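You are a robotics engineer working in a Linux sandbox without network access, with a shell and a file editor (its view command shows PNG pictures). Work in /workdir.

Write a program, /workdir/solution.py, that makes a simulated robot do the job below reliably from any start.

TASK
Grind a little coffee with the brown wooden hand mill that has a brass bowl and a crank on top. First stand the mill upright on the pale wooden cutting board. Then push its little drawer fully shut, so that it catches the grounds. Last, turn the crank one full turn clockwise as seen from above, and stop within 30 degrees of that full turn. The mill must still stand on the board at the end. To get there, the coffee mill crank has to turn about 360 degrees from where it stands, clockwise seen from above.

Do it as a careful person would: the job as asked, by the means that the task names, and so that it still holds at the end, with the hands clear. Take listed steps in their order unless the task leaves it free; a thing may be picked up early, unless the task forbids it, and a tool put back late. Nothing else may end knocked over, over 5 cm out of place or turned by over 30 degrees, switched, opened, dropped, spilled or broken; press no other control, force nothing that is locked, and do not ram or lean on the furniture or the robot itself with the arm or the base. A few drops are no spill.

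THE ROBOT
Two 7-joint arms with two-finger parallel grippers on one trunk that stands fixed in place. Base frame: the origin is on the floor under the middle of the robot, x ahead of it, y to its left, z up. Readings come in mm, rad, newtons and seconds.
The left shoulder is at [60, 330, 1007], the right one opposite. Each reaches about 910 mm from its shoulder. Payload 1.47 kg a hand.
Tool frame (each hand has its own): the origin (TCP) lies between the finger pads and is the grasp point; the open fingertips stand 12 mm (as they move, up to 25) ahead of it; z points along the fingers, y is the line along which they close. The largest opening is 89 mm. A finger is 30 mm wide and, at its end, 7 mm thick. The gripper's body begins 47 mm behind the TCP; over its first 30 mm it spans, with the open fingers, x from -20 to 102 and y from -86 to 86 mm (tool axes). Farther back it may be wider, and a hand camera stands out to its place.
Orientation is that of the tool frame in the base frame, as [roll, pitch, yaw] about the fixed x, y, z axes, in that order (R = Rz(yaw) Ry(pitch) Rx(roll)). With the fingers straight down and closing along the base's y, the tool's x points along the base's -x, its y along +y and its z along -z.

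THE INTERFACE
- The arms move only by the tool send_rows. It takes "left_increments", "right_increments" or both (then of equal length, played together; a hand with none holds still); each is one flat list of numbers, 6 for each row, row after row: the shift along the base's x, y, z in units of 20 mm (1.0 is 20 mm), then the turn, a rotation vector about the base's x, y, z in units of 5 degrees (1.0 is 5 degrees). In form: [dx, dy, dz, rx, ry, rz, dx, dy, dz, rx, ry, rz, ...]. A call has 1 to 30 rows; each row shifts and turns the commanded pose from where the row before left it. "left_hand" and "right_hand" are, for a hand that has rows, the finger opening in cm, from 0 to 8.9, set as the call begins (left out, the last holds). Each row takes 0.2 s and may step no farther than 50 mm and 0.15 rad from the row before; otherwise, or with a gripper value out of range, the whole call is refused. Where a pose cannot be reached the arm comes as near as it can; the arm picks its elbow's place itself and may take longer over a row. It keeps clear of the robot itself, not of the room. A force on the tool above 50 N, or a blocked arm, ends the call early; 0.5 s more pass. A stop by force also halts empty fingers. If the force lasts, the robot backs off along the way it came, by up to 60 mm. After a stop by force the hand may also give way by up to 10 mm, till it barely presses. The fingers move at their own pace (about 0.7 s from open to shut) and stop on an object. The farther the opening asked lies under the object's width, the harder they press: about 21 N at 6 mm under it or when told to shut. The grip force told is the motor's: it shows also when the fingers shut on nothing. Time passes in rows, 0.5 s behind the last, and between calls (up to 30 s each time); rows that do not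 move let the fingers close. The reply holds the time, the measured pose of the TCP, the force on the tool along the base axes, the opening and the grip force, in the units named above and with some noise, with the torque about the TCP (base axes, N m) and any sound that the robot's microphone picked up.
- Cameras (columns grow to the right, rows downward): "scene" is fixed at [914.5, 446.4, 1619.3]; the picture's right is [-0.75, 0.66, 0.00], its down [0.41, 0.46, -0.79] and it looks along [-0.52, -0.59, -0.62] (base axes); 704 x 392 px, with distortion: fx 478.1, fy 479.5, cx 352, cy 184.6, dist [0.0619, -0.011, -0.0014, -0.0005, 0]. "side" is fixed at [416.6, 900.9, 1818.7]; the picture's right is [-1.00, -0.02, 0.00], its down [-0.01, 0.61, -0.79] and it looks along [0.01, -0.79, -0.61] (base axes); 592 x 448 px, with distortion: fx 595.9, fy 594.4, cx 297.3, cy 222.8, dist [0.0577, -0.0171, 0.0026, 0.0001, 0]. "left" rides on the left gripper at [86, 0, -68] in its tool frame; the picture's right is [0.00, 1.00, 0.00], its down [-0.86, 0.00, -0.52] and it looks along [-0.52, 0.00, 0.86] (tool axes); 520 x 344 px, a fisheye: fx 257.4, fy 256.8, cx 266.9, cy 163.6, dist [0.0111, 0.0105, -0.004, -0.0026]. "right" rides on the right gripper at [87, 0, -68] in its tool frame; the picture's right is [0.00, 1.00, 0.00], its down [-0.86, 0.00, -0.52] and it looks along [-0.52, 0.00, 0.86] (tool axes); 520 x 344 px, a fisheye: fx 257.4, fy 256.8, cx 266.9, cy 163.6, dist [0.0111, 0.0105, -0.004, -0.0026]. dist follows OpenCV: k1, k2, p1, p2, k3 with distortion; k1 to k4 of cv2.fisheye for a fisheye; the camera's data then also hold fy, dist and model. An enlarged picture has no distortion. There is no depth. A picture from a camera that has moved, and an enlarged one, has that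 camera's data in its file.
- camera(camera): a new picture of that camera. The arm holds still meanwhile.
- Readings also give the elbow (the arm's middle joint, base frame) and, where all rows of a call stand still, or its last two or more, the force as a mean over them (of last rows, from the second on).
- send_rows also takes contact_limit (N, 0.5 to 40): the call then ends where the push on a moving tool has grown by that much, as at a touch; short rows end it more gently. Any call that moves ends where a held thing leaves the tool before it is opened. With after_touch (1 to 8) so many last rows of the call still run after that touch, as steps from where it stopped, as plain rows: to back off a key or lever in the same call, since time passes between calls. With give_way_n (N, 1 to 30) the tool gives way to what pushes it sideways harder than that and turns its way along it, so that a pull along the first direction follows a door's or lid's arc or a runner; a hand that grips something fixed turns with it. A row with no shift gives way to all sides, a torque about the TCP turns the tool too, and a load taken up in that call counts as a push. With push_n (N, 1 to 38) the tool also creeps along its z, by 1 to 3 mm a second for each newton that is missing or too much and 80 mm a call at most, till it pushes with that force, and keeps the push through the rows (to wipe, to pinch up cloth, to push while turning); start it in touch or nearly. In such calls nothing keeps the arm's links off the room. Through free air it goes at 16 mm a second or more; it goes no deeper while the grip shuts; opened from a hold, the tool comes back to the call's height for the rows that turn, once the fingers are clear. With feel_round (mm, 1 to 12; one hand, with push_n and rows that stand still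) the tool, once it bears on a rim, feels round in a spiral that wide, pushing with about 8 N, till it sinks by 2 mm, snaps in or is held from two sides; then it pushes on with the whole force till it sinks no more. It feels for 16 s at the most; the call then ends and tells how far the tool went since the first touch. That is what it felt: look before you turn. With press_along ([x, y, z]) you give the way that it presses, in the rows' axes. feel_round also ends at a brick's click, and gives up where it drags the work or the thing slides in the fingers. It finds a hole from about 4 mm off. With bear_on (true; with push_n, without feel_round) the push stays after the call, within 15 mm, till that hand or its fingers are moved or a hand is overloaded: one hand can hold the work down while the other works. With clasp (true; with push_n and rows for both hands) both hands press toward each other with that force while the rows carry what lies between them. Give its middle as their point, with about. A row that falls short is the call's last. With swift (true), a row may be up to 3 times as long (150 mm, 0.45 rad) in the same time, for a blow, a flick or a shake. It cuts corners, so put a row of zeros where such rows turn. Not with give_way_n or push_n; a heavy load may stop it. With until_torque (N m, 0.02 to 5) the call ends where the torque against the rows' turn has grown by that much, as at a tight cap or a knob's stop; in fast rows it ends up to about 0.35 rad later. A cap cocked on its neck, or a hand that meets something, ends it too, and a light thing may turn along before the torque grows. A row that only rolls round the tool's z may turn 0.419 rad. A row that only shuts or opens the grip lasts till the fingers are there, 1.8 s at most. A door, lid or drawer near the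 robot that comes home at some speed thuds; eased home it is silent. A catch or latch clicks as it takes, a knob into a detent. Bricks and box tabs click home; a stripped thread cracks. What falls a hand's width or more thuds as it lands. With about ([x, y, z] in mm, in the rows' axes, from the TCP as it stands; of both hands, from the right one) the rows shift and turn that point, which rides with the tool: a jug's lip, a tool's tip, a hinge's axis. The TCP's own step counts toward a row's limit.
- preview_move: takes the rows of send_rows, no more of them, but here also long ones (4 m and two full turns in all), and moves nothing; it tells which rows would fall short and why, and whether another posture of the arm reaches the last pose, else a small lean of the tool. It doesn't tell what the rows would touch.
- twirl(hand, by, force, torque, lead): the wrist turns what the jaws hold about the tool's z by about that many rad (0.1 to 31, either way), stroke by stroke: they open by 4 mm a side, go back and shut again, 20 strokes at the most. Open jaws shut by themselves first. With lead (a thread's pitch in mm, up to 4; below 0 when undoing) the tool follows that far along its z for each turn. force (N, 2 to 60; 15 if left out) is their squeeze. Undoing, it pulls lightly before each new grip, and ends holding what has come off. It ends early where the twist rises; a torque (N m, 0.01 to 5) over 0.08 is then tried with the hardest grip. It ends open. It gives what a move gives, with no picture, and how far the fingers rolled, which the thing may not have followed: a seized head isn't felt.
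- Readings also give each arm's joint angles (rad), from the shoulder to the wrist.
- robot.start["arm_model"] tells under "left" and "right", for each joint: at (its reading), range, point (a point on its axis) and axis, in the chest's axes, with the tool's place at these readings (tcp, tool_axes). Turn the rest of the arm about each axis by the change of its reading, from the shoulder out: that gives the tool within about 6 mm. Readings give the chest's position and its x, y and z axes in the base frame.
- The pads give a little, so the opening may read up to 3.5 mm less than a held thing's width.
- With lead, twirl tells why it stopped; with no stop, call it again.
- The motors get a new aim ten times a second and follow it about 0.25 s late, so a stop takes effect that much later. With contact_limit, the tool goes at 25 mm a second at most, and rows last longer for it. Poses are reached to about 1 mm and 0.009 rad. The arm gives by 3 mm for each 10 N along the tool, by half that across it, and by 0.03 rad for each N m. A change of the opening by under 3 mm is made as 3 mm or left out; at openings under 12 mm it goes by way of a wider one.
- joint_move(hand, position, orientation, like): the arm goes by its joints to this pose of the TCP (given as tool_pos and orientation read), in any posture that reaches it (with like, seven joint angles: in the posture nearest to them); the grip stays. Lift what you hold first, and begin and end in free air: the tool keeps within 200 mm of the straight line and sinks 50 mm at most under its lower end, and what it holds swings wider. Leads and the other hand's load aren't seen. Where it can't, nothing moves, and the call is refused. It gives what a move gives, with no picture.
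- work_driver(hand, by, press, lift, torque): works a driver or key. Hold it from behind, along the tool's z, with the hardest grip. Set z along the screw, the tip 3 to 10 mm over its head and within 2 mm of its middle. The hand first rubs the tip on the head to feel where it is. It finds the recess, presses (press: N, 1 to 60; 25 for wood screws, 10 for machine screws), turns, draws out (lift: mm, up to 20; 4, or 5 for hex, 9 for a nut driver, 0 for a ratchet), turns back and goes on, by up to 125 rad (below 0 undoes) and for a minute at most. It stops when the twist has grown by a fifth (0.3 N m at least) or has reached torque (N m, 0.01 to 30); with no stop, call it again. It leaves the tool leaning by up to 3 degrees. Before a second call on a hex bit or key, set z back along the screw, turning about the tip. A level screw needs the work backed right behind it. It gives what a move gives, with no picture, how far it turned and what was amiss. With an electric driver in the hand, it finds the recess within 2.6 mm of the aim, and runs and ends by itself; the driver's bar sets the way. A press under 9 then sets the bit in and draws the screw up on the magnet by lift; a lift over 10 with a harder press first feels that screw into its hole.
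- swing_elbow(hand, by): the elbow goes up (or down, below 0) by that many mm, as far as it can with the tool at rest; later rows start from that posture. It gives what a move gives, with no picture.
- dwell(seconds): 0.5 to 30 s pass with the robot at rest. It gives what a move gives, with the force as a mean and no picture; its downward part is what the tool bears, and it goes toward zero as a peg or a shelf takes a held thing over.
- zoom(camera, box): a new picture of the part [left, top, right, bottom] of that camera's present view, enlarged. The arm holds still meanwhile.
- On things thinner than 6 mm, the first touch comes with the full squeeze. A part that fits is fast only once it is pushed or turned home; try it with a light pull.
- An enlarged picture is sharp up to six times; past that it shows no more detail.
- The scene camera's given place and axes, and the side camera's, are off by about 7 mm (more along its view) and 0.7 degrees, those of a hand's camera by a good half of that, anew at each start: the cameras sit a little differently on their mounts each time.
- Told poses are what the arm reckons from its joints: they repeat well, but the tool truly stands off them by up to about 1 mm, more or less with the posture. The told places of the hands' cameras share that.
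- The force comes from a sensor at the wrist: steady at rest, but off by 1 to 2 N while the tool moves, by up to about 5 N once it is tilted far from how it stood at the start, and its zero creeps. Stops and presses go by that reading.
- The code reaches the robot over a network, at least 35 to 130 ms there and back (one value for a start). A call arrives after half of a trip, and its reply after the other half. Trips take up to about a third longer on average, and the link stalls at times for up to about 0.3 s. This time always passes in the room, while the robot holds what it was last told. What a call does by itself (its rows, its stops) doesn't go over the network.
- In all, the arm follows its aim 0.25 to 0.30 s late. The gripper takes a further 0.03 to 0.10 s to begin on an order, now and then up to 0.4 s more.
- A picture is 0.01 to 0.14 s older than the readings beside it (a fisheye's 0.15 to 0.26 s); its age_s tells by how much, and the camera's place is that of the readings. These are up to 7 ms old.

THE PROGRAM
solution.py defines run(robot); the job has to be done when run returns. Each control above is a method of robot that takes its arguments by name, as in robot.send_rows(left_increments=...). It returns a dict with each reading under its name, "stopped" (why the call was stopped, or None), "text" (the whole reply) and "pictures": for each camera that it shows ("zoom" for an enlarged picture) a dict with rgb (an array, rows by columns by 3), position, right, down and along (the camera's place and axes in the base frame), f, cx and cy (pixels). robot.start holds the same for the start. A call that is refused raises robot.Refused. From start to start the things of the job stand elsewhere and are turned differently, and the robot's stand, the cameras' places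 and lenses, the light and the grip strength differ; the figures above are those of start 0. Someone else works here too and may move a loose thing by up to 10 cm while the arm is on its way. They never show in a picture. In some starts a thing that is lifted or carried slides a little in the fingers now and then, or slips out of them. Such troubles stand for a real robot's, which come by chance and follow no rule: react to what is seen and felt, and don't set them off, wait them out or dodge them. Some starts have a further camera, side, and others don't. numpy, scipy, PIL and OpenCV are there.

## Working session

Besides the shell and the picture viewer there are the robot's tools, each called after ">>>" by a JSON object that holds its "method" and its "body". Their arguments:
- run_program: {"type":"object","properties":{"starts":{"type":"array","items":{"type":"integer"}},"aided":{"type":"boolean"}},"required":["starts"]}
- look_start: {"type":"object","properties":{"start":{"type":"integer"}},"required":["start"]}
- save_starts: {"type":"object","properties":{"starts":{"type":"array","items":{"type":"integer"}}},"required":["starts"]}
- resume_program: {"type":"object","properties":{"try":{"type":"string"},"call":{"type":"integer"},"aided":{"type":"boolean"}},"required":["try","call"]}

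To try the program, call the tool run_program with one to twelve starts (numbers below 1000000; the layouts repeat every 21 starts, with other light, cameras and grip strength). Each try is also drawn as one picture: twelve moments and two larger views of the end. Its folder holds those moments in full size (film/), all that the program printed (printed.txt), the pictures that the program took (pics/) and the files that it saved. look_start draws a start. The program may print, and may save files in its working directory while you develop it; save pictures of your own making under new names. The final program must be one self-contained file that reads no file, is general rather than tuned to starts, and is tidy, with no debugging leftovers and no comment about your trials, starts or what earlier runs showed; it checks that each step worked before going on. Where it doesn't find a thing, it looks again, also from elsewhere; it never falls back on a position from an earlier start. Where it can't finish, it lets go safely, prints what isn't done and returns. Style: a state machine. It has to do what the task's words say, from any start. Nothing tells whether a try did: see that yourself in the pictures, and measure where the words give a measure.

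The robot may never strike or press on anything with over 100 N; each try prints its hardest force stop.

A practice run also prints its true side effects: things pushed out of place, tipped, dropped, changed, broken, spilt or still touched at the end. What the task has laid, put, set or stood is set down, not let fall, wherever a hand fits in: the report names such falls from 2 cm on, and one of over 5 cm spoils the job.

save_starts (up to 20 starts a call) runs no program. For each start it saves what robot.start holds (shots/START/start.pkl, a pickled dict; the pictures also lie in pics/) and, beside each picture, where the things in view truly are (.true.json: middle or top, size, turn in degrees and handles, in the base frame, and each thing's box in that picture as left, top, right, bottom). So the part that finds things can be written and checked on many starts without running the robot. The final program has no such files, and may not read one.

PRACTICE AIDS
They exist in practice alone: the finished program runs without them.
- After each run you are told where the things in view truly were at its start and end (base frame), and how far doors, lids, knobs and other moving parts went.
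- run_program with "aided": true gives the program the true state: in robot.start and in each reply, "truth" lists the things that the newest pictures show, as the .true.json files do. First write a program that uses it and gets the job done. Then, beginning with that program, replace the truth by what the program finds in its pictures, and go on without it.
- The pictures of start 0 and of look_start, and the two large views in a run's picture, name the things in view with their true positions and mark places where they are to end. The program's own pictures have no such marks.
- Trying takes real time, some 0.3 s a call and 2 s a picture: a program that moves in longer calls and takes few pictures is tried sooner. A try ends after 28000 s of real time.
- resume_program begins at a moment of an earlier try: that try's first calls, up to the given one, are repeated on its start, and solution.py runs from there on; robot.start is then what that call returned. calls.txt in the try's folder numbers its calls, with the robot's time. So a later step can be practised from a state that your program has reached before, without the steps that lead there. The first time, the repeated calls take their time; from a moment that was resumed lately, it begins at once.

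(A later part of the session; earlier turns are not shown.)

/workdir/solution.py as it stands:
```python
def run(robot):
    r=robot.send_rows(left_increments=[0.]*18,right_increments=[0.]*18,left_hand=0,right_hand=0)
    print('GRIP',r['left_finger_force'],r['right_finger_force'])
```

```bash
cd /workdir && ls && cat build.sh && wc -l src/*.py && cat src/a_base.py
```

```text
__pycache__
build.sh
c7.pkl
cache7.py
col.py
dbg.py
exp1.py
exp2.py
exp3.py
exp4.py
exp5.py
geo.py
k1.py
last.sh
lib.py
mont.py
pics
runs
shots
sl.py
solution.py
src
start0
t0.py
t1.py
t2.py
t3.py
t4.py
t5.py
tab.py
tv.py
v
#!/bin/bash
# build.sh [final] : concatenates src into solution.py; without "final" the debug hooks are appended
cat src/a_base.py src/b_vision.py src/c_plan.py src/d_job.py > solution.py
[ "$1" = final ] || cat dbg.py >> solution.py
python -m py_compile solution.py
  337 src/a_base.py
  414 src/b_vision.py
  271 src/c_plan.py
  413 src/d_job.py
 1435 total
"""Stand the hand mill on the cutting board, shut its drawer and turn its crank once, clockwise.

Lengths are in mm, angles in rad, forces in N. The mill's own frame has its origin in the middle
of its foot, z up, and the drawer opening along -y.
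"""
from collections import Counter
from dataclasses import dataclass, replace
from enum import Enum, auto
from itertools import product

import cv2
import numpy as np
from scipy import ndimage
from scipy.spatial.transform import Rotation

UP = np.array([0.0, 0.0, 1.0])
DEG = np.pi / 180
HANDS = ("left", "right")

WORKTOP_Z = 935.0
BOARD_HALF = np.array([65.0, 100.0])
BOARD_THICKNESS = 9.0

BOX_HALF, BOX_TOP = 60.0, 95.0
DRAWER_HALF, DRAWER_BOTTOM, DRAWER_TOP, DRAWER_WALL, DRAWER_TRAVEL = 46.5, 13.0, 55.0, 4.0, 70.0
PULL_RADIUS, PULL_LENGTH, PULL_Z = 8.0, 15.0, 34.5
RIM_RADIUS, RIM_Z, BOWL_SLOPE = 50.0, 145.0, 15.5 * DEG
BOWL_PROFILE = ((95.0, 18.0), (104.0, 30.0), (113.0, 41.0), (129.0, 45.5), (145.0, 50.0))
BAR_HALF, BAR_TOP = 4.0, 149.0
CRANK_RADIUS, CRANK_HALF, CRANK_TOP = 78.0, 6.0, 165.0
KNOB_PROFILE = ((165.0, 5.0), (184.0, 12.5), (197.0, 14.0), (210.0, 5.0))

FULL_OPENING, SHUT_TIP = 89.0, 24.5
DRAWER_SHUT = 2.0


# ---------------------------------------------------------------- geometry

def unit(v):
    v = np.asarray(v, float)
    return v / np.linalg.norm(v, axis=-1, keepdims=True)


def wrap(angle):
    return (angle + np.pi) % (2 * np.pi) - np.pi


def heading(angle):
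    """Level unit vector(s) at this angle from the x axis."""
    return np.stack([np.cos(angle), np.sin(angle), np.zeros_like(angle)], -1)


def ramp(value, low, high):
    return np.clip((value - low) / (high - low), 0.0, 1.0)


def make_pose(position=(0, 0, 0), axes=np.eye(3)):
    pose = np.eye(4)
    pose[:3, :3], pose[:3, 3] = axes, position
    return pose


def turn(rotation_vector):
    return Rotation.from_rotvec(rotation_vector).as_matrix()


def level_pose(position, yaw):
    return make_pose(position, turn(UP * yaw))


def shifted(pose, offset):
    return make_pose(pose[:3, 3] + offset, pose[:3, :3])


def apply(pose, points):
    return points @ pose[:3, :3].T + pose[:3, 3]


def unapply(pose, points):
    return (points - pose[:3, 3]) @ pose[:3, :3]


def difference(start, end):
    """Shift and rotation vector, in base axes, that lead from one pose to the other."""
    return end[:3, 3] - start[:3, 3], Rotation.from_matrix(end[:3, :3] @ start[:3, :3].T).as_rotvec()


def subdivide(poses, step, turn_step):
    """The poses after the first, with more in between so that no step is longer than given."""
    result = []
    for start, end in zip(poses, poses[1:]):
        shift, twist = difference(start, end)
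        count = int(np.ceil(max(np.linalg.norm(shift) / step, np.linalg.norm(twist) / turn_step, 1e-6)))
        result += [make_pose(start[:3, 3] + shift * s, turn(twist * s) @ start[:3, :3])
                   for s in np.arange(1, count + 1) / count]
    return result


def tool_axes(azimuth, tilt, roll=0.0):
    """Fingers tilted from straight down toward the azimuth; at roll 0 the camera is on top."""
    ahead = heading(azimuth)
    z = ahead * np.sin(tilt) - UP * np.cos(tilt)
    x = ahead * np.cos(tilt) + UP * np.sin(tilt)
    return np.column_stack([x, np.cross(z, x), z]) @ turn(UP * roll)


@dataclass
class Block:
    """A cuboid between two corners, given in the frame of a pose."""
    pose: np.ndarray
    low: tuple
    high: tuple

    def distance(self, points):
        local = unapply(self.pose, points)
        gap = np.maximum(self.low - local, local - self.high)
        return np.linalg.norm(np.maximum(gap, 0), axis=-1) + np.minimum(gap.max(-1), 0)

    def hides(self, points, eye):
        local = unapply(self.pose, points)
        ray = unapply(self.pose, eye) - local + 1e-9
        a, b = (np.add(self.low, 0.6) - local) / ray, (np.add(self.high, -0.6) - local) / ray
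        return np.maximum(np.minimum(a, b).max(-1), 0) < np.minimum(np.maximum(a, b).min(-1), 1)

    def corners(self):
        return apply(self.pose, np.array(list(product(*zip(self.low, self.high)))))


@dataclass
class Round:
    """A body of revolution about the z axis of a pose, given as (height, radius) pairs."""
    pose: np.ndarray
    profile: tuple

    def distance(self, points):
        local = unapply(self.pose, points)
        heights, radii = np.transpose(self.profile)
        across = np.hypot(local[..., 0], local[..., 1]) - np.interp(local[..., 2], heights, radii)
        along = np.maximum(heights[0] - local[..., 2], local[..., 2] - heights[-1])
        return np.hypot(np.maximum(across, 0), np.maximum(along, 0)) + np.minimum(np.maximum(across, along), 0)

    def hides(self, points, eye):
        local = unapply(self.pose, points)
        ray = unapply(self.pose, eye) - local + 1e-9
        hidden = np.zeros(points.shape[:-1], bool)
        for height, radius in self.profile:
            share = (height - 0.5 - local[..., 2]) / ray[..., 2]
            crossing = local[..., :2] + ray[..., :2] * share[..., None]
            hidden |= (share > 0) & (np.linalg.norm(crossing, axis=-1) < radius)
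        return hidden


def finger_blocks(pose, opening):
    """The two fingers; they move forward as they close."""
    tip = np.interp(opening, (0, 30, 60, FULL_OPENING), (SHUT_TIP, 23.0, 19.0, 11.5))
    near = opening / 2
    return [Block(pose, (-15, near, tip - 42), (15, near + 7.5, tip)),
            Block(pose, (-15, -near - 7.5, tip - 42), (15, -near, tip))]


def palm_blocks(pose, opening):
    """Finger links, gripper body, the box on its back, camera bracket and camera."""
    near = opening / 2
    return [Block(pose, (-16, near, -40), (16, near + 26, -16)),
            Block(pose, (-16, -near - 26, -40), (16, -near, -16)),
            Block(pose, (-16, -near - 44, -75), (16, near + 44, -40)),
            Block(pose, (-30, -52, -140), (30, 52, -50)),
            Block(pose, (-58, -20, -135), (-30, 20, -80)),
            Block(pose, (30, -8, -125), (80, 8, -80)),
            Block(pose, (72, -18, -100), (112, 18, -58)),
            Block(pose, (-45, -45, -260), (45, 45, -140))]


HAND_CORNERS = np.concatenate([block.corners() for blocks in (finger_blocks, palm_blocks)
                               for block in blocks(np.eye(4), 0.0)])


def hidden_by(solids, points, eye):
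    hidden = np.zeros(points.shape[:-1], bool)
    for solid in solids:
        hidden |= solid.hides(points, eye)
    return hidden


def distance_to(solids, points):
    return np.min([solid.distance(points) for solid in solids], axis=0)


def outline(*corners, closed=False, spacing=5.0):
    """Samples along a polyline: for each, a point and a second one a millimetre farther on."""
    corners = np.array(corners + corners[:1] if closed else corners, float)
    samples = []
    for a, b in zip(corners, corners[1:]):
        count = max(1, round(np.linalg.norm(b - a) / spacing))
        points = a + np.outer((np.arange(count) + 0.5) / count, b - a)
        samples.append(np.stack([points, points + unit(b - a)], 1))
    return np.concatenate(samples)


def circle(centre, radius, count, u=(1, 0, 0), v=(0, 1, 0)):
    angles = np.arange(count)[:, None] * 2 * np.pi / count + [0, 1 / radius]
    return centre + radius * (np.cos(angles)[..., None] * u + np.sin(angles)[..., None] * v)


def rectangle(x0, x1, y0, y1, z, spacing=5.0):
    return outline((x0, y0, z), (x1, y0, z), (x1, y1, z), (x0, y1, z), closed=True, spacing=spacing)


def box_edges():
    h = BOX_HALF
    uprights = [outline((x, y, 4), (x, y, BOX_TOP), spacing=7) for x in (-h, h) for y in (-h, h)]
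    return np.concatenate([rectangle(-h, h, -h, h, BOX_TOP), rectangle(-h, h, -h, h, 0, 8), *uprights])


def drawer_edges():
    w, y = DRAWER_HALF, -BOX_HALF
    front = outline((w, y, DRAWER_BOTTOM), (w, y, DRAWER_TOP), (-w, y, DRAWER_TOP), (-w, y, DRAWER_BOTTOM))
    sides = [outline((x, y, z), (x, y + DRAWER_TRAVEL, z)) for x in (-w, w) for z in (DRAWER_BOTTOM, DRAWER_TOP)]
    pull = circle((0, y - PULL_LENGTH + 1, PULL_Z), PULL_RADIUS, 20, v=(0, 0, 1))
    inner = outline((DRAWER_WALL - w, y + DRAWER_WALL, DRAWER_TOP), (w - DRAWER_WALL, y + DRAWER_WALL, DRAWER_TOP))
    return np.concatenate([front, inner, pull, *sides])


def crank_edges():
    height, radius = KNOB_PROFILE[2]
    return np.concatenate([rectangle(-7, CRANK_RADIUS + 7, -CRANK_HALF, CRANK_HALF, CRANK_TOP - 1),
                           circle((CRANK_RADIUS, 0, height), radius, 24)])


BAR_EDGES = np.concatenate([outline((x, -48, BAR_TOP), (x, 48, BAR_TOP), spacing=7) for x in (-BAR_HALF, BAR_HALF)])
RIM_EDGES = circle((0, 0, RIM_Z), RIM_RADIUS, 64)
BOX_EDGES, DRAWER_EDGES, CRANK_EDGES = box_edges(), drawer_edges(), crank_edges()
BODY_EDGES = np.concatenate([BOX_EDGES, RIM_EDGES, BAR_EDGES])


@dataclass
class Mill:
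    pose: np.ndarray
    drawer: float   # how far it stands out
    crank: float    # its angle in the mill's frame, anticlockwise from x

    @property
    def foot(self):
        return self.pose[:3, 3]

    @property
    def yaw(self):
        return np.arctan2(self.pose[1, 0], self.pose[0, 0])

    @property
    def tilt(self):
        return np.arccos(min(1.0, self.pose[2, 2]))

    @property
    def drawer_pose(self):
        return self.pose @ make_pose((0, -self.drawer, 0))

    @property
    def crank_pose(self):
        return self.pose @ level_pose((0, 0, 0), self.crank)

    def changed(self, by):
        """The mill after a shift (3), a rotation about its foot (3), a drawer slide and a crank turn."""
        return Mill(make_pose(self.foot + by[:3], turn(by[3:6]) @ self.pose[:3, :3]),
                    self.drawer + by[6], self.crank + by[7])

    def edges(self):
        return np.concatenate([apply(self.pose, BODY_EDGES), apply(self.drawer_pose, DRAWER_EDGES),
                               apply(self.crank_pose, CRANK_EDGES)])

    def parts(self):
        h = BOX_HALF
        return {
            "box": Block(self.pose, (-h, -h, 0), (h, h, BOX_TOP)),
            "drawer": Block(self.drawer_pose, (-DRAWER_HALF, -h, DRAWER_BOTTOM), (DRAWER_HALF, 20, DRAWER_TOP)),
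            "pull": Block(self.drawer_pose, (-6, -h - PULL_LENGTH + 2, PULL_Z - 6), (6, -h, PULL_Z + 6)),
            "bowl": Round(self.pose, BOWL_PROFILE),
            "bar": Block(self.pose, (-BAR_HALF, -RIM_RADIUS, RIM_Z), (BAR_HALF, RIM_RADIUS, BAR_TOP)),
            "arm": Block(self.crank_pose, (-7, -CRANK_HALF, CRANK_TOP - 5), (CRANK_RADIUS + 7, CRANK_HALF, CRANK_TOP - 1)),
            "knob": Round(self.crank_pose @ make_pose((CRANK_RADIUS, 0, 0)), KNOB_PROFILE),
        }

    def solids(self, but=()):
        return [solid for name, solid in self.parts().items() if name not in but]

    def knob(self):
        """Points on the crank's knob."""
        heights = np.linspace(KNOB_PROFILE[0][0], KNOB_PROFILE[-1][0], 8)
        radii = np.interp(heights, *np.transpose(KNOB_PROFILE))
        rings = [circle((CRANK_RADIUS, 0, z), radius, 16)[:, 0] for z, radius in zip(heights, radii)]
        return apply(self.crank_pose, np.concatenate(rings))

    def hull(self, rim=True):
        """Points on the parts that a hand could run into."""
        body = np.concatenate([BOX_EDGES[::2], BAR_EDGES] + [RIM_EDGES[::2]] * rim)
        return np.concatenate([apply(self.pose, body[:, 0]), apply(self.drawer_pose, DRAWER_EDGES[::3, 0]),
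                               apply(self.crank_pose, CRANK_EDGES[::2, 0]), self.knob()[::3]])

    def footprint(self):
        """Points round the box and the open drawer, in the mill's frame."""
        h = BOX_HALF
        return np.concatenate([rectangle(-h, h, -h, h, 0, 12)[:, 0],
                               rectangle(-DRAWER_HALF, DRAWER_HALF, -h - self.drawer - 8, -h, 0, 12)[:, 0]])


@dataclass
class Board:
    pose: np.ndarray    # the middle of its top

    @property
    def middle(self):
        return self.pose[:3, 3]

    @property
    def yaw(self):
        return np.arctan2(self.pose[1, 0], self.pose[0, 0])

    def changed(self, by):
        return Board(level_pose(self.middle + [by[0], by[1], 0], self.yaw + by[2]))

    def edges(self, eye):
        """Its outline as seen from the eye, anticlockwise: lower edges on the sides that show."""
        x, y = BOARD_HALF
        samples = rectangle(-x, x, -y, y, 0)
        outward = np.cross(samples[:, 1] - samples[:, 0], UP)
        shows = np.sum((unapply(self.pose, eye) - samples[:, 0]) * outward, axis=1) > 0
        samples[shows, :, 2] -= BOARD_THICKNESS
        return apply(self.pose, samples)

    def solid(self):
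        return Block(self.pose, (*-BOARD_HALF, -BOARD_THICKNESS), (*BOARD_HALF, 0))

    def overhang(self, mill):
        """How far the corners of the mill's foot stand out over the board's edge (below 0: inside)."""
        corners = apply(mill.pose, BOX_HALF * np.array([[1, 1, 0], [1, -1, 0], [-1, 1, 0], [-1, -1, 0]]))
        return float((np.abs(unapply(self.pose, corners)[:, :2]) - BOARD_HALF).max())
```

```bash
cd /workdir && cat src/b_vision.py
```

```text
# ---------------------------------------------------------------- vision

MAP_STEP = 3.0
MAP_X = np.arange(440.0, 960.0, MAP_STEP)
MAP_Y = np.arange(-560.0, 560.0, MAP_STEP)
MAP_POINTS = np.stack([*np.meshgrid(MAP_X, MAP_Y, indexing="ij"), np.zeros((len(MAP_X), len(MAP_Y)))], -1)

# The silhouette of the open finger on the tool's +y side, as its own camera sees it.
FINGER_EDGES = np.concatenate([
    outline((-15.0, 44.5, -24), (-15.0, 44.5, 8), spacing=2),
    outline((-12, 44.5, 10.5), (12, 44.5, 10.5), spacing=2),
    outline((15, 46.5, 11.0), (15, 50.5, 11.0), spacing=0.7),
    outline((15, 51.5, 9), (15, 51.5, -2), spacing=2),
    outline((15, 52.5, -9), (15, 52.5, -26), spacing=2)])
FINGER_EDGES = np.concatenate([FINGER_EDGES, FINGER_EDGES[:, ::-1] * [1, -1, 1]])

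# How far a fit may move the mill: shift (3), rotation (3), drawer and crank.
STANDING = (8, 8, 0.3, 1e-4, 1e-4, 0.1, 6, 0.15)
ASKEW = (8, 8, 6, 0.07, 0.07, 0.1, 6, 0.15)
GOOD_FIT = 0.5


class View:
    """A picture, as log brightness, redness and yellowness, with its camera."""

    def __init__(self, picture, tool, mount=np.zeros(6), robot_parts=(), worktop=None):
        self.picture, self.tool, self.robot_parts = picture, tool, robot_parts
        self.given = make_pose(picture["position"], np.column_stack([picture[k] for k in ("right", "down", "along")]))
        self.pose = self.camera(mount)
        self.eye = self.pose[:3, 3]
        log = np.log(cv2.GaussianBlur(picture["rgb"].astype(np.float32), (0, 0), 0.7) + 8)
        red = log[..., 0] - log[..., 1]
        self.colour = np.dstack([log[..., 1], red, log[..., 1] - log[..., 2] - 1.3 * red]).astype(np.float32)
        self.worktop = self.worktop_colour() if worktop is None else worktop

    def camera(self, mount):
        """The camera's pose, if it sits off its given place by this shift and rotation."""
        return self.given @ make_pose(mount[:3], turn(mount[3:]))

    def project(self, points, pose=None):
        p = self.picture
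        x, y, z = np.moveaxis(unapply(self.pose if pose is None else pose, points), -1, 0)
        k = p.get("dist")
        if p.get("model") == "fisheye":
            radius = np.hypot(x, y) + 1e-9
            angle = np.minimum(np.arctan2(radius, z), 1.5)
            scale = angle * np.polyval([k[3], k[2], k[1], k[0], 1], angle ** 2) / radius
            x, y = x * scale, y * scale
        else:
            x, y = x / np.maximum(z, 1), y / np.maximum(z, 1)
            if k is not None:
                r2 = np.minimum(x * x + y * y, 2.0)
                scale = np.polyval([k[4], k[1], k[0], 1], r2)
                x, y = (x * scale + 2 * k[2] * x * y + k[3] * (r2 + 2 * x * x),
                        y * scale + 2 * k[3] * x * y + k[2] * (r2 + 2 * y * y))
        return np.stack([p["cx"] + p["f"] * x, p["cy"] + p.get("fy", p["f"]) * y], -1)

    def sample(self, pixels):
        flat = pixels.reshape(len(pixels), -1, 2).astype(np.float32)
        values = cv2.remap(self.colour, flat, None, cv2.INTER_LINEAR, borderMode=cv2.BORDER_REPLICATE)
        return values.reshape(*pixels.shape[:-1], 3)

    def in_frame(self, pixels):
        height, width = self.colour.shape[:2]
        inside = ((pixels > 2) & (pixels < [width - 3, height - 3])).all(-1)
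        if self.picture.get("model") == "fisheye":
            inside &= np.linalg.norm(pixels - [width / 2, height / 2], axis=-1) < 0.52 * width
        return inside

    def shows(self, points, solids=()):
        return self.in_frame(self.project(points)) & ~hidden_by([*self.robot_parts, *solids], points, self.eye)

    def level(self, z, solids=()):
        """The picture laid on the map's grid at this height, and where on it the camera sees."""
        points = MAP_POINTS + UP * z
        return self.sample(self.project(points)), self.shows(points, solids)

    def worktop_colour(self):
        """The commonest colour among the bright and warm things at the worktop's height."""
        colour, seen = self.level(WORKTOP_Z)
        colour = colour[seen & (MAP_POINTS[..., 0] > 600) & (MAP_POINTS[..., 0] < 820)]
        if len(colour) < 200:
            colour = self.colour.reshape(-1, 3)
        colour = colour[colour[:, 0] > np.percentile(colour[:, 0], 85) - 0.5]
        warmth = colour[:, 2] + 2.3 * colour[:, 1]
        colour = colour[warmth > np.percentile(warmth, 85) - 0.3]
        middle = np.median(colour, axis=0)
        return np.median(colour[colour[:, 2] < middle[2] + 0.04], axis=0)


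def any_edge(gradient):
    return np.linalg.norm(gradient * [1.0, 1.5, 1.0], axis=-1)


def dark_inside(gradient):
    return np.maximum(-gradient[..., 0], 0)


def yellow_inside(gradient):
    return np.maximum(-6 * gradient[..., 2], 0)


def edge_profiles(view, pixels, reach, measure):
    """Edge strength across each outline sample, up to reach pixels to either side."""
    along = unit(pixels[:, 1] - pixels[:, 0] + 1e-9)
    normal = np.column_stack([-along[:, 1], along[:, 0]])
    offsets = np.arange(-reach - 1, reach + 1.1, 0.5)
    across = pixels[:, None, 0] + offsets[:, None] * normal[:, None]
    colour = np.mean([view.sample(across + side * along[:, None]) for side in (-1.5, 0, 1.5)], axis=0)
    return normal, offsets[2:-2], measure(colour[:, 4:] - colour[:, :-4])


def fit_outlines(views, project, visible, spread, measure, reaches):
    """Move a model until its outline lies on the edges in the pictures.

    project(view, change) gives the outline samples in pixels, visible(view, change) tells which of
    them count, and spread is how far each parameter may be expected to change. The search across
    the outline narrows by reaches (mm). Returns the change, and the share of samples on an edge.
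    """
    spread = np.asarray(spread, float)
    change = np.zeros(len(spread))
    support = 0.0
    for reach in reaches:
        slopes, misses, weights = [], [], []
        for view in views:
            chosen = visible(view, change)
            if chosen.sum() < 5:
                continue
            pixels = project(view, change)[chosen]
            zoom = np.percentile(np.linalg.norm(pixels[:, 1] - pixels[:, 0], axis=1), 80)
            width = max(reach * zoom, 1.5)
            normal, offsets, strength = edge_profiles(view, pixels, np.ceil(2 * width), measure)
            before, middle, after = strength[:, :-2], strength[:, 1:-1], strength[:, 2:]
            merit = np.where((middle >= before) & (middle > after), np.sqrt(np.minimum(middle, 0.6)), 0)
            merit *= (middle > 0.06) * np.exp(-0.5 * (offsets[1:-1] / width) ** 2)
            pick = (np.arange(len(pixels)), merit.argmax(1))
            bend = np.minimum(before[pick] - 2 * middle[pick] + after[pick], -1e-6)
            miss = offsets[1:-1][pick[1]] + 0.25 * np.clip((before[pick] - after[pick]) / bend, -1, 1)
            noise = max(0.7, 0.6 * zoom, 0.002 * view.picture["f"])
            slope = [np.sum((project(view, change + step)[chosen, 0] - pixels[:, 0]) * normal, axis=1) * 1e3
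                     for step in np.diag(spread) * 1e-3]
            slopes.append(np.transpose(slope) / noise)
            misses.append(miss / noise)
            weights.append(np.minimum(middle[pick] / 0.3, 1) * (merit[pick] > 0))
        if not slopes:
            return change, 0.0
        slope, miss, weight = np.concatenate(slopes), np.concatenate(misses), np.concatenate(weights)
        step = np.zeros(len(spread))
        for tolerance in np.linspace(max(reach, 1.0), 1.0, 5):
            trust = 0.15 * weight / (1 + ((miss - slope @ step) / tolerance) ** 2)
            step = np.linalg.solve(slope.T @ (slope * trust[:, None]) + np.eye(len(spread)),
                                   slope.T @ (trust * miss) - change / spread)
        change = change + step * spread
        support = float(np.mean((weight > 0.4) & (np.abs(miss - slope @ step) < 1.5)))
    return change, support


def calibrate_mount(views):
    """How a hand's camera sits off its given place, from where it sees the open fingers."""
    def fingers(view, mount):
        return view.project(apply(view.tool, FINGER_EDGES), view.camera(mount))

    def contrast(shift):
        strengths = [edge_profiles(view, fingers(view, np.r_[shift, 0, 0, 0]), 2, dark_inside)[2] for view in views]
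        return sum(np.minimum(strength.max(1), 0.5).mean() for strength in strengths)

    start = np.r_[max(product(np.arange(-9, 9.1, 1.5), np.arange(-9, 9.1, 1.5), np.arange(-12, 12.1, 3)),
                      key=contrast), 0, 0, 0]
    change, support = fit_outlines(views, lambda view, by: fingers(view, start + by),
                                   lambda view, by: np.ones(len(FINGER_EDGES), bool),
                                   [3, 3, 4, 0.003, 0.003, 0.005], dark_inside, (2, 1.5, 1, 1))
    return start + change, support


def fit_mill(views, mill, spread, reaches=(7, 5, 3.5, 2.5, 1.5, 1.5)):
    def visible(view, by):
        moved = mill.changed(by)
        return view.shows(moved.edges()[:, 0], moved.solids())

    change, support = fit_outlines(views, lambda view, by: view.project(mill.changed(by).edges()),
                                   visible, spread, any_edge, reaches)
    return mill.changed(change), support


def fit_board(views, board, solids):
    def visible(view, by):
        points = board.changed(by).edges(view.eye)[:, 0]
        clear = view.shows(points, solids)
        for aside in heading(np.arange(4) * np.pi / 2) * 5:
            clear &= view.shows(points + aside, solids)
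        return clear

    change, support = fit_outlines(views, lambda view, by: view.project(board.changed(by).edges(view.eye)),
                                   visible, [15, 15, 0.2], yellow_inside, (6, 4, 2.5, 2))
    return board.changed(change), support


def stencil(yaw, x_half, y_low, y_high, size=135):
    """A turned rectangle on a patch of the map's grid."""
    ticks = np.arange(-size, size + 1, MAP_STEP)
    x, y = np.meshgrid(ticks, ticks, indexing="ij")
    u, v = x * np.cos(yaw) + y * np.sin(yaw), y * np.cos(yaw) - x * np.sin(yaw)
    return ((np.abs(u) <= x_half) & (v >= y_low) & (v <= y_high)).astype(np.float32)


def mean_under(grid, patch):
    return cv2.filter2D(grid.astype(float), -1, patch / patch.sum(), borderType=cv2.BORDER_CONSTANT)


def peak(score):
    i, j = np.unravel_index(score.argmax(), score.shape)
    return float(score[i, j]), MAP_X[i], MAP_Y[j]


def wood_likeness(colour):
    return ramp(colour[..., 1], 0.07, 0.18) * ramp(colour[..., 1], 1.1, 0.8) * ramp(colour[..., 0], -0.2, -0.5)


def brass_likeness(colour):
    return ramp(colour[..., 2], 0.12, 0.3) * ramp(colour[..., 1], -0.25, -0.1)


def mill_likeness(colour):
    return np.maximum.reduce([wood_likeness(colour), brass_likeness(colour), ramp(colour[..., 0], -1.2, -1.7)])


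def filled_with_mill(views, heights):
    """On the map: +1 where the mill may fill all these heights, -1 where a camera sees it doesn't."""
    total, count = 0.0, 1e-6
    for view in views:
        levels = [view.level(z) for z in heights]
        likeness = np.min([np.where(seen, mill_likeness(colour - view.worktop), 1) for colour, seen in levels], axis=0)
        weight = np.mean([seen for _, seen in levels], axis=0) * (2 - likeness)
        total, count = total + weight * (2 * likeness - 1), count + weight
    return total / np.maximum(count, 1)


def outline_strength(views, samples, solids, reach=2):
    """Mean edge strength along these samples, where the pictures show them."""
    strengths = [np.zeros(3)]
    for view in views:
        shown = view.shows(samples[:, 0], solids)
        if shown.any():
            strengths.append(edge_profiles(view, view.project(samples[shown]), reach, any_edge)[2].max(1))
    return float(np.minimum(np.concatenate(strengths), 0.5).mean())


def share_like(views, points, likeness, solids=()):
    """How much these points have a colour (0 to 1), over the pictures that show them."""
    values = [likeness(view.sample(view.project(points)) - view.worktop)[view.shows(points, solids)] for view in views]
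    return np.concatenate(values).sum() / max(sum(map(len, values)), len(points))


def find_crank(views, mill):
    """The crank's angle at which a brass arm and a wooden knob show best."""
    arm = np.array([[x, 0, CRANK_TOP] for x in range(15, 70, 5)])
    knob = circle((CRANK_RADIUS, 0, KNOB_PROFILE[2][0]), 8, 12)[:, 0]

    def merit(angle):
        pose = replace(mill, crank=angle).crank_pose
        return (4 * outline_strength(views, apply(pose, CRANK_EDGES), (), 1)
                + share_like(views, apply(pose, arm), brass_likeness)
                + share_like(views, apply(pose, knob), wood_likeness))

    return max(np.arange(-180, 180, 3) * DEG, key=merit)


def find_drawer(views, mill):
    """How well the pictures show the drawer on this side of the mill, and how far out it stands."""
    ticks = np.arange(-240, 241, 5.0)
    ground = mill.foot + np.array(list(product(ticks, ticks, [0.0])))
    body = mill.solids(but=("drawer", "pull"))
    backdrops = [ground[view.shows(ground, body)] for view in views]
    votes = [2 * mill_likeness(view.sample(view.project(points)) - view.worktop) - 1
             for view, points in zip(views, backdrops)]
    pull = np.array(list(product((-4, 0, 4), -BOX_HALF - np.array([4, 8, 12]), [PULL_Z + 3])))
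    label = np.array(list(product(range(-24, 25, 8), [-BOX_HALF], (62, 68, 74))))

    def merit(travel):
        moved = replace(mill, drawer=travel)
        drawer = moved.parts()["drawer"]
        covered = [vote[drawer.hides(points, view.eye)].sum() for view, points, vote in zip(views, backdrops, votes)]
        return (np.mean(covered) / 200
                + 4 * outline_strength(views, apply(moved.drawer_pose, DRAWER_EDGES), moved.solids(), 1)
                + share_like(views, apply(moved.drawer_pose, pull), brass_likeness, moved.solids(but=("pull",))))

    best, travel = max((merit(travel), travel) for travel in np.arange(0, DRAWER_TRAVEL, 3.0))
    bar = 4 * outline_strength(views, apply(mill.pose, BAR_EDGES), (), 1)
    return best + bar + share_like(views, apply(mill.pose, label), brass_likeness, body), travel


def rim_places(views, foot_z, count=3):
    """The likeliest places of the mill: a ring at the rim's height, with a dark body under it."""
    ticks = np.arange(-60, 61, MAP_STEP)
    offset = ticks[:, None] + 1j * ticks + 1e-6
    ring = np.exp(-0.5 * ((np.abs(offset) - RIM_RADIUS) / 2.5) ** 2)
    ring = ring / ring.sum() * (offset / np.abs(offset)) ** 2
    score = 0.5 * mean_under(filled_with_mill(views, foot_z + np.array([12, 50, 88, 140])), np.abs(offset) < 45)
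    for view in views:
        colour, seen = view.level(foot_z + RIM_Z)
        slope = np.gradient(colour, axis=0) + 1j * np.gradient(colour, axis=1)
        across = seen * (slope ** 2).sum(-1) / ((np.abs(slope) ** 2).sum(-1) + 0.01)
        score += (cv2.filter2D(across.real, -1, ring.real) + cv2.filter2D(across.imag, -1, ring.imag)) / len(views)
    places = []
    for _ in range(count):
        _, x, y = peak(score)
        places.append(np.array([x, y, foot_z]))
        score[np.hypot(MAP_POINTS[..., 0] - x, MAP_POINTS[..., 1] - y) < 15] = -np.inf
    return places


def mill_at(views, foot, former=None):
    """The mill that best explains the pictures if it stands at about this place."""
    def body_merit(yaw):
        mill = Mill(level_pose(foot, yaw), 0.0, 0.0)
        return outline_strength(views, apply(mill.pose, BODY_EDGES), mill.solids(but=("drawer", "pull", "arm", "knob")))

    yaw = max(np.arange(0, 90, 4) * DEG, key=body_merit)
    crank = find_crank(views, Mill(level_pose(foot, 0.0), 0.0, 0.0))
    sides = [Mill(level_pose(foot, side), 0.0, wrap(crank - side) if former is None else former.crank)
             for side in yaw + np.arange(4) * np.pi / 2]
    drawers = [find_drawer(views, side) for side in sides]
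    familiar = [0 if former is None else np.cos(side.yaw - former.yaw) for side in sides]
    best = np.argmax([merit for merit, _ in drawers] + 0.5 * np.array(familiar))
    return fit_mill(views, replace(sides[best], drawer=drawers[best][1]), STANDING)


def refine_mill(views, mill, board):
    """Fit a mill whose place is roughly known, resting on the board, on the worktop or on both."""
    spread = STANDING
    if board.solid().distance(mill.foot * [1, 1, 0] + UP * WORKTOP_Z) <= 0 and board.overhang(mill) < BOX_HALF - 10:
        height = board.middle[2]
    elif board.solid().distance(apply(mill.pose, BOX_EDGES[:, 0]) * [1, 1, 0] + UP * WORKTOP_Z).min() > 0:
        height = WORKTOP_Z
    else:
        height, spread = WORKTOP_Z + BOARD_THICKNESS / 2, ASKEW
    mill, _ = fit_mill(views, replace(mill, pose=level_pose((*mill.foot[:2], height), mill.yaw)), spread)
    if any(view.shows(mill.knob()).mean() > 0.5 for view in views):
        mill = replace(mill, crank=find_crank(views, mill))
    pull = apply(mill.drawer_pose, np.array([[0, -BOX_HALF - PULL_LENGTH, PULL_Z + PULL_RADIUS]]))
    if any(view.shows(pull, mill.solids()).all() for view in views):
        mill = replace(mill, drawer=find_drawer(views, mill)[1])
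    return fit_mill(views, mill, spread, (3, 2, 1.5, 1.5))


def find_mill(views, board, former=None):
    """The standing mill, or None. It is looked for where it was, and wherever a rim shows."""
    places = rim_places(views, WORKTOP_Z if former is None else former.foot[2])
    fits = [] if former is None else [refine_mill(views, former, board)]
    for place in places:
        if fits and fits[0][1] > GOOD_FIT and np.linalg.norm((place - fits[0][0].foot)[:2]) < 8:
            break
        fits.append(refine_mill(views, mill_at(views, place, former)[0], board))
        fits.sort(key=lambda fit: -fit[1])
        if fits[0][1] > GOOD_FIT:
            break
    return fits[0][0] if fits[0][1] > GOOD_FIT else None


def search_board(views, solids):
    """Search the worktop for a rectangle of the board's size that is yellower than its surroundings."""
    total, count = 0.0, 0.0
    for view in views:
        colour, seen = view.level(WORKTOP_Z + BOARD_THICKNESS, solids)
        colour -= view.worktop
        pale_wood = (colour[..., 0] > -0.9) & (np.abs(colour[..., 1]) < 0.2) & (colour[..., 2] < 0.35)
        total, count = total + seen * pale_wood * (2 * ramp(colour[..., 2], 0.02, 0.11) - 1), count + seen
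    yellow = total / np.maximum(count, 1)
    x, y = BOARD_HALF
    places = []
    for yaw in np.arange(0, 180, 4) * DEG:
        inside = stencil(yaw, x - 2, 2 - y, y - 2, 150)
        around = stencil(yaw, x + 22, -y - 22, y + 22, 150) - stencil(yaw, x + 3, -y - 3, y + 3, 150)
        places.append((*peak(mean_under(yellow, inside) - 0.6 * mean_under(yellow, around)), yaw))
    _, x, y, yaw = max(places)
    return fit_board(views, Board(level_pose((x, y, WORKTOP_Z + BOARD_THICKNESS), yaw)), solids)


def find_board(views, solids, former=None):
    """The board, or None. If it still lies where it did, the former finding is kept."""
    if former is not None:
        board, support = fit_board(views, former, solids)
        if support > 0.7:
            shift, twist = difference(former.pose, board.pose)
            return board if np.linalg.norm(shift) + 100 * abs(twist[2]) > 6 else former
    board, support = search_board(views, solids)
    return board if support > GOOD_FIT else None


class Worktop:
    """The free strip between the worktop's front edge and the other things on it."""

    def __init__(self, views, mill, board):
        bare, covered = False, False
        for view in views:
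            colour, seen = view.level(WORKTOP_Z, [*mill.solids(), board.solid()])
            seen = ndimage.binary_erosion(seen, iterations=9, border_value=1)
            colour = cv2.medianBlur(colour - view.worktop, 3)
            like = ((colour[..., 0] > -1.0) & (np.abs(colour[..., 1] - 0.04) < 0.13) & (np.abs(colour[..., 2]) < 0.14)
                    & (any_edge(np.gradient(colour, axis=0)) < 0.1))
            bare, covered = bare | (seen & like), covered | (seen & ~like)
        share = bare.sum(1) / np.maximum((bare | covered).sum(1), 1)
        first = np.argmax(ndimage.minimum_filter1d(share, 15, origin=-7) > 0.75)
        self.edge = min(MAP_X[first], mill.foot[0], board.middle[0])
        covered[:first + 6] = False
        taken = np.logical_or.accumulate(ndimage.binary_opening(covered, np.ones((2, 4))), axis=0)
        usual_depth = int(np.median((~taken).sum(0)))
        taken[usual_depth:] |= ~bare[usual_depth:]
        self.room = ndimage.distance_transform_edt(~taken) * MAP_STEP

    def clearance(self, points):
        cells = (points[..., :2] - [MAP_X[0], MAP_Y[0]]) / MAP_STEP
        return ndimage.map_coordinates(self.room, np.moveaxis(cells, -1, 0), order=1, mode="nearest")
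```

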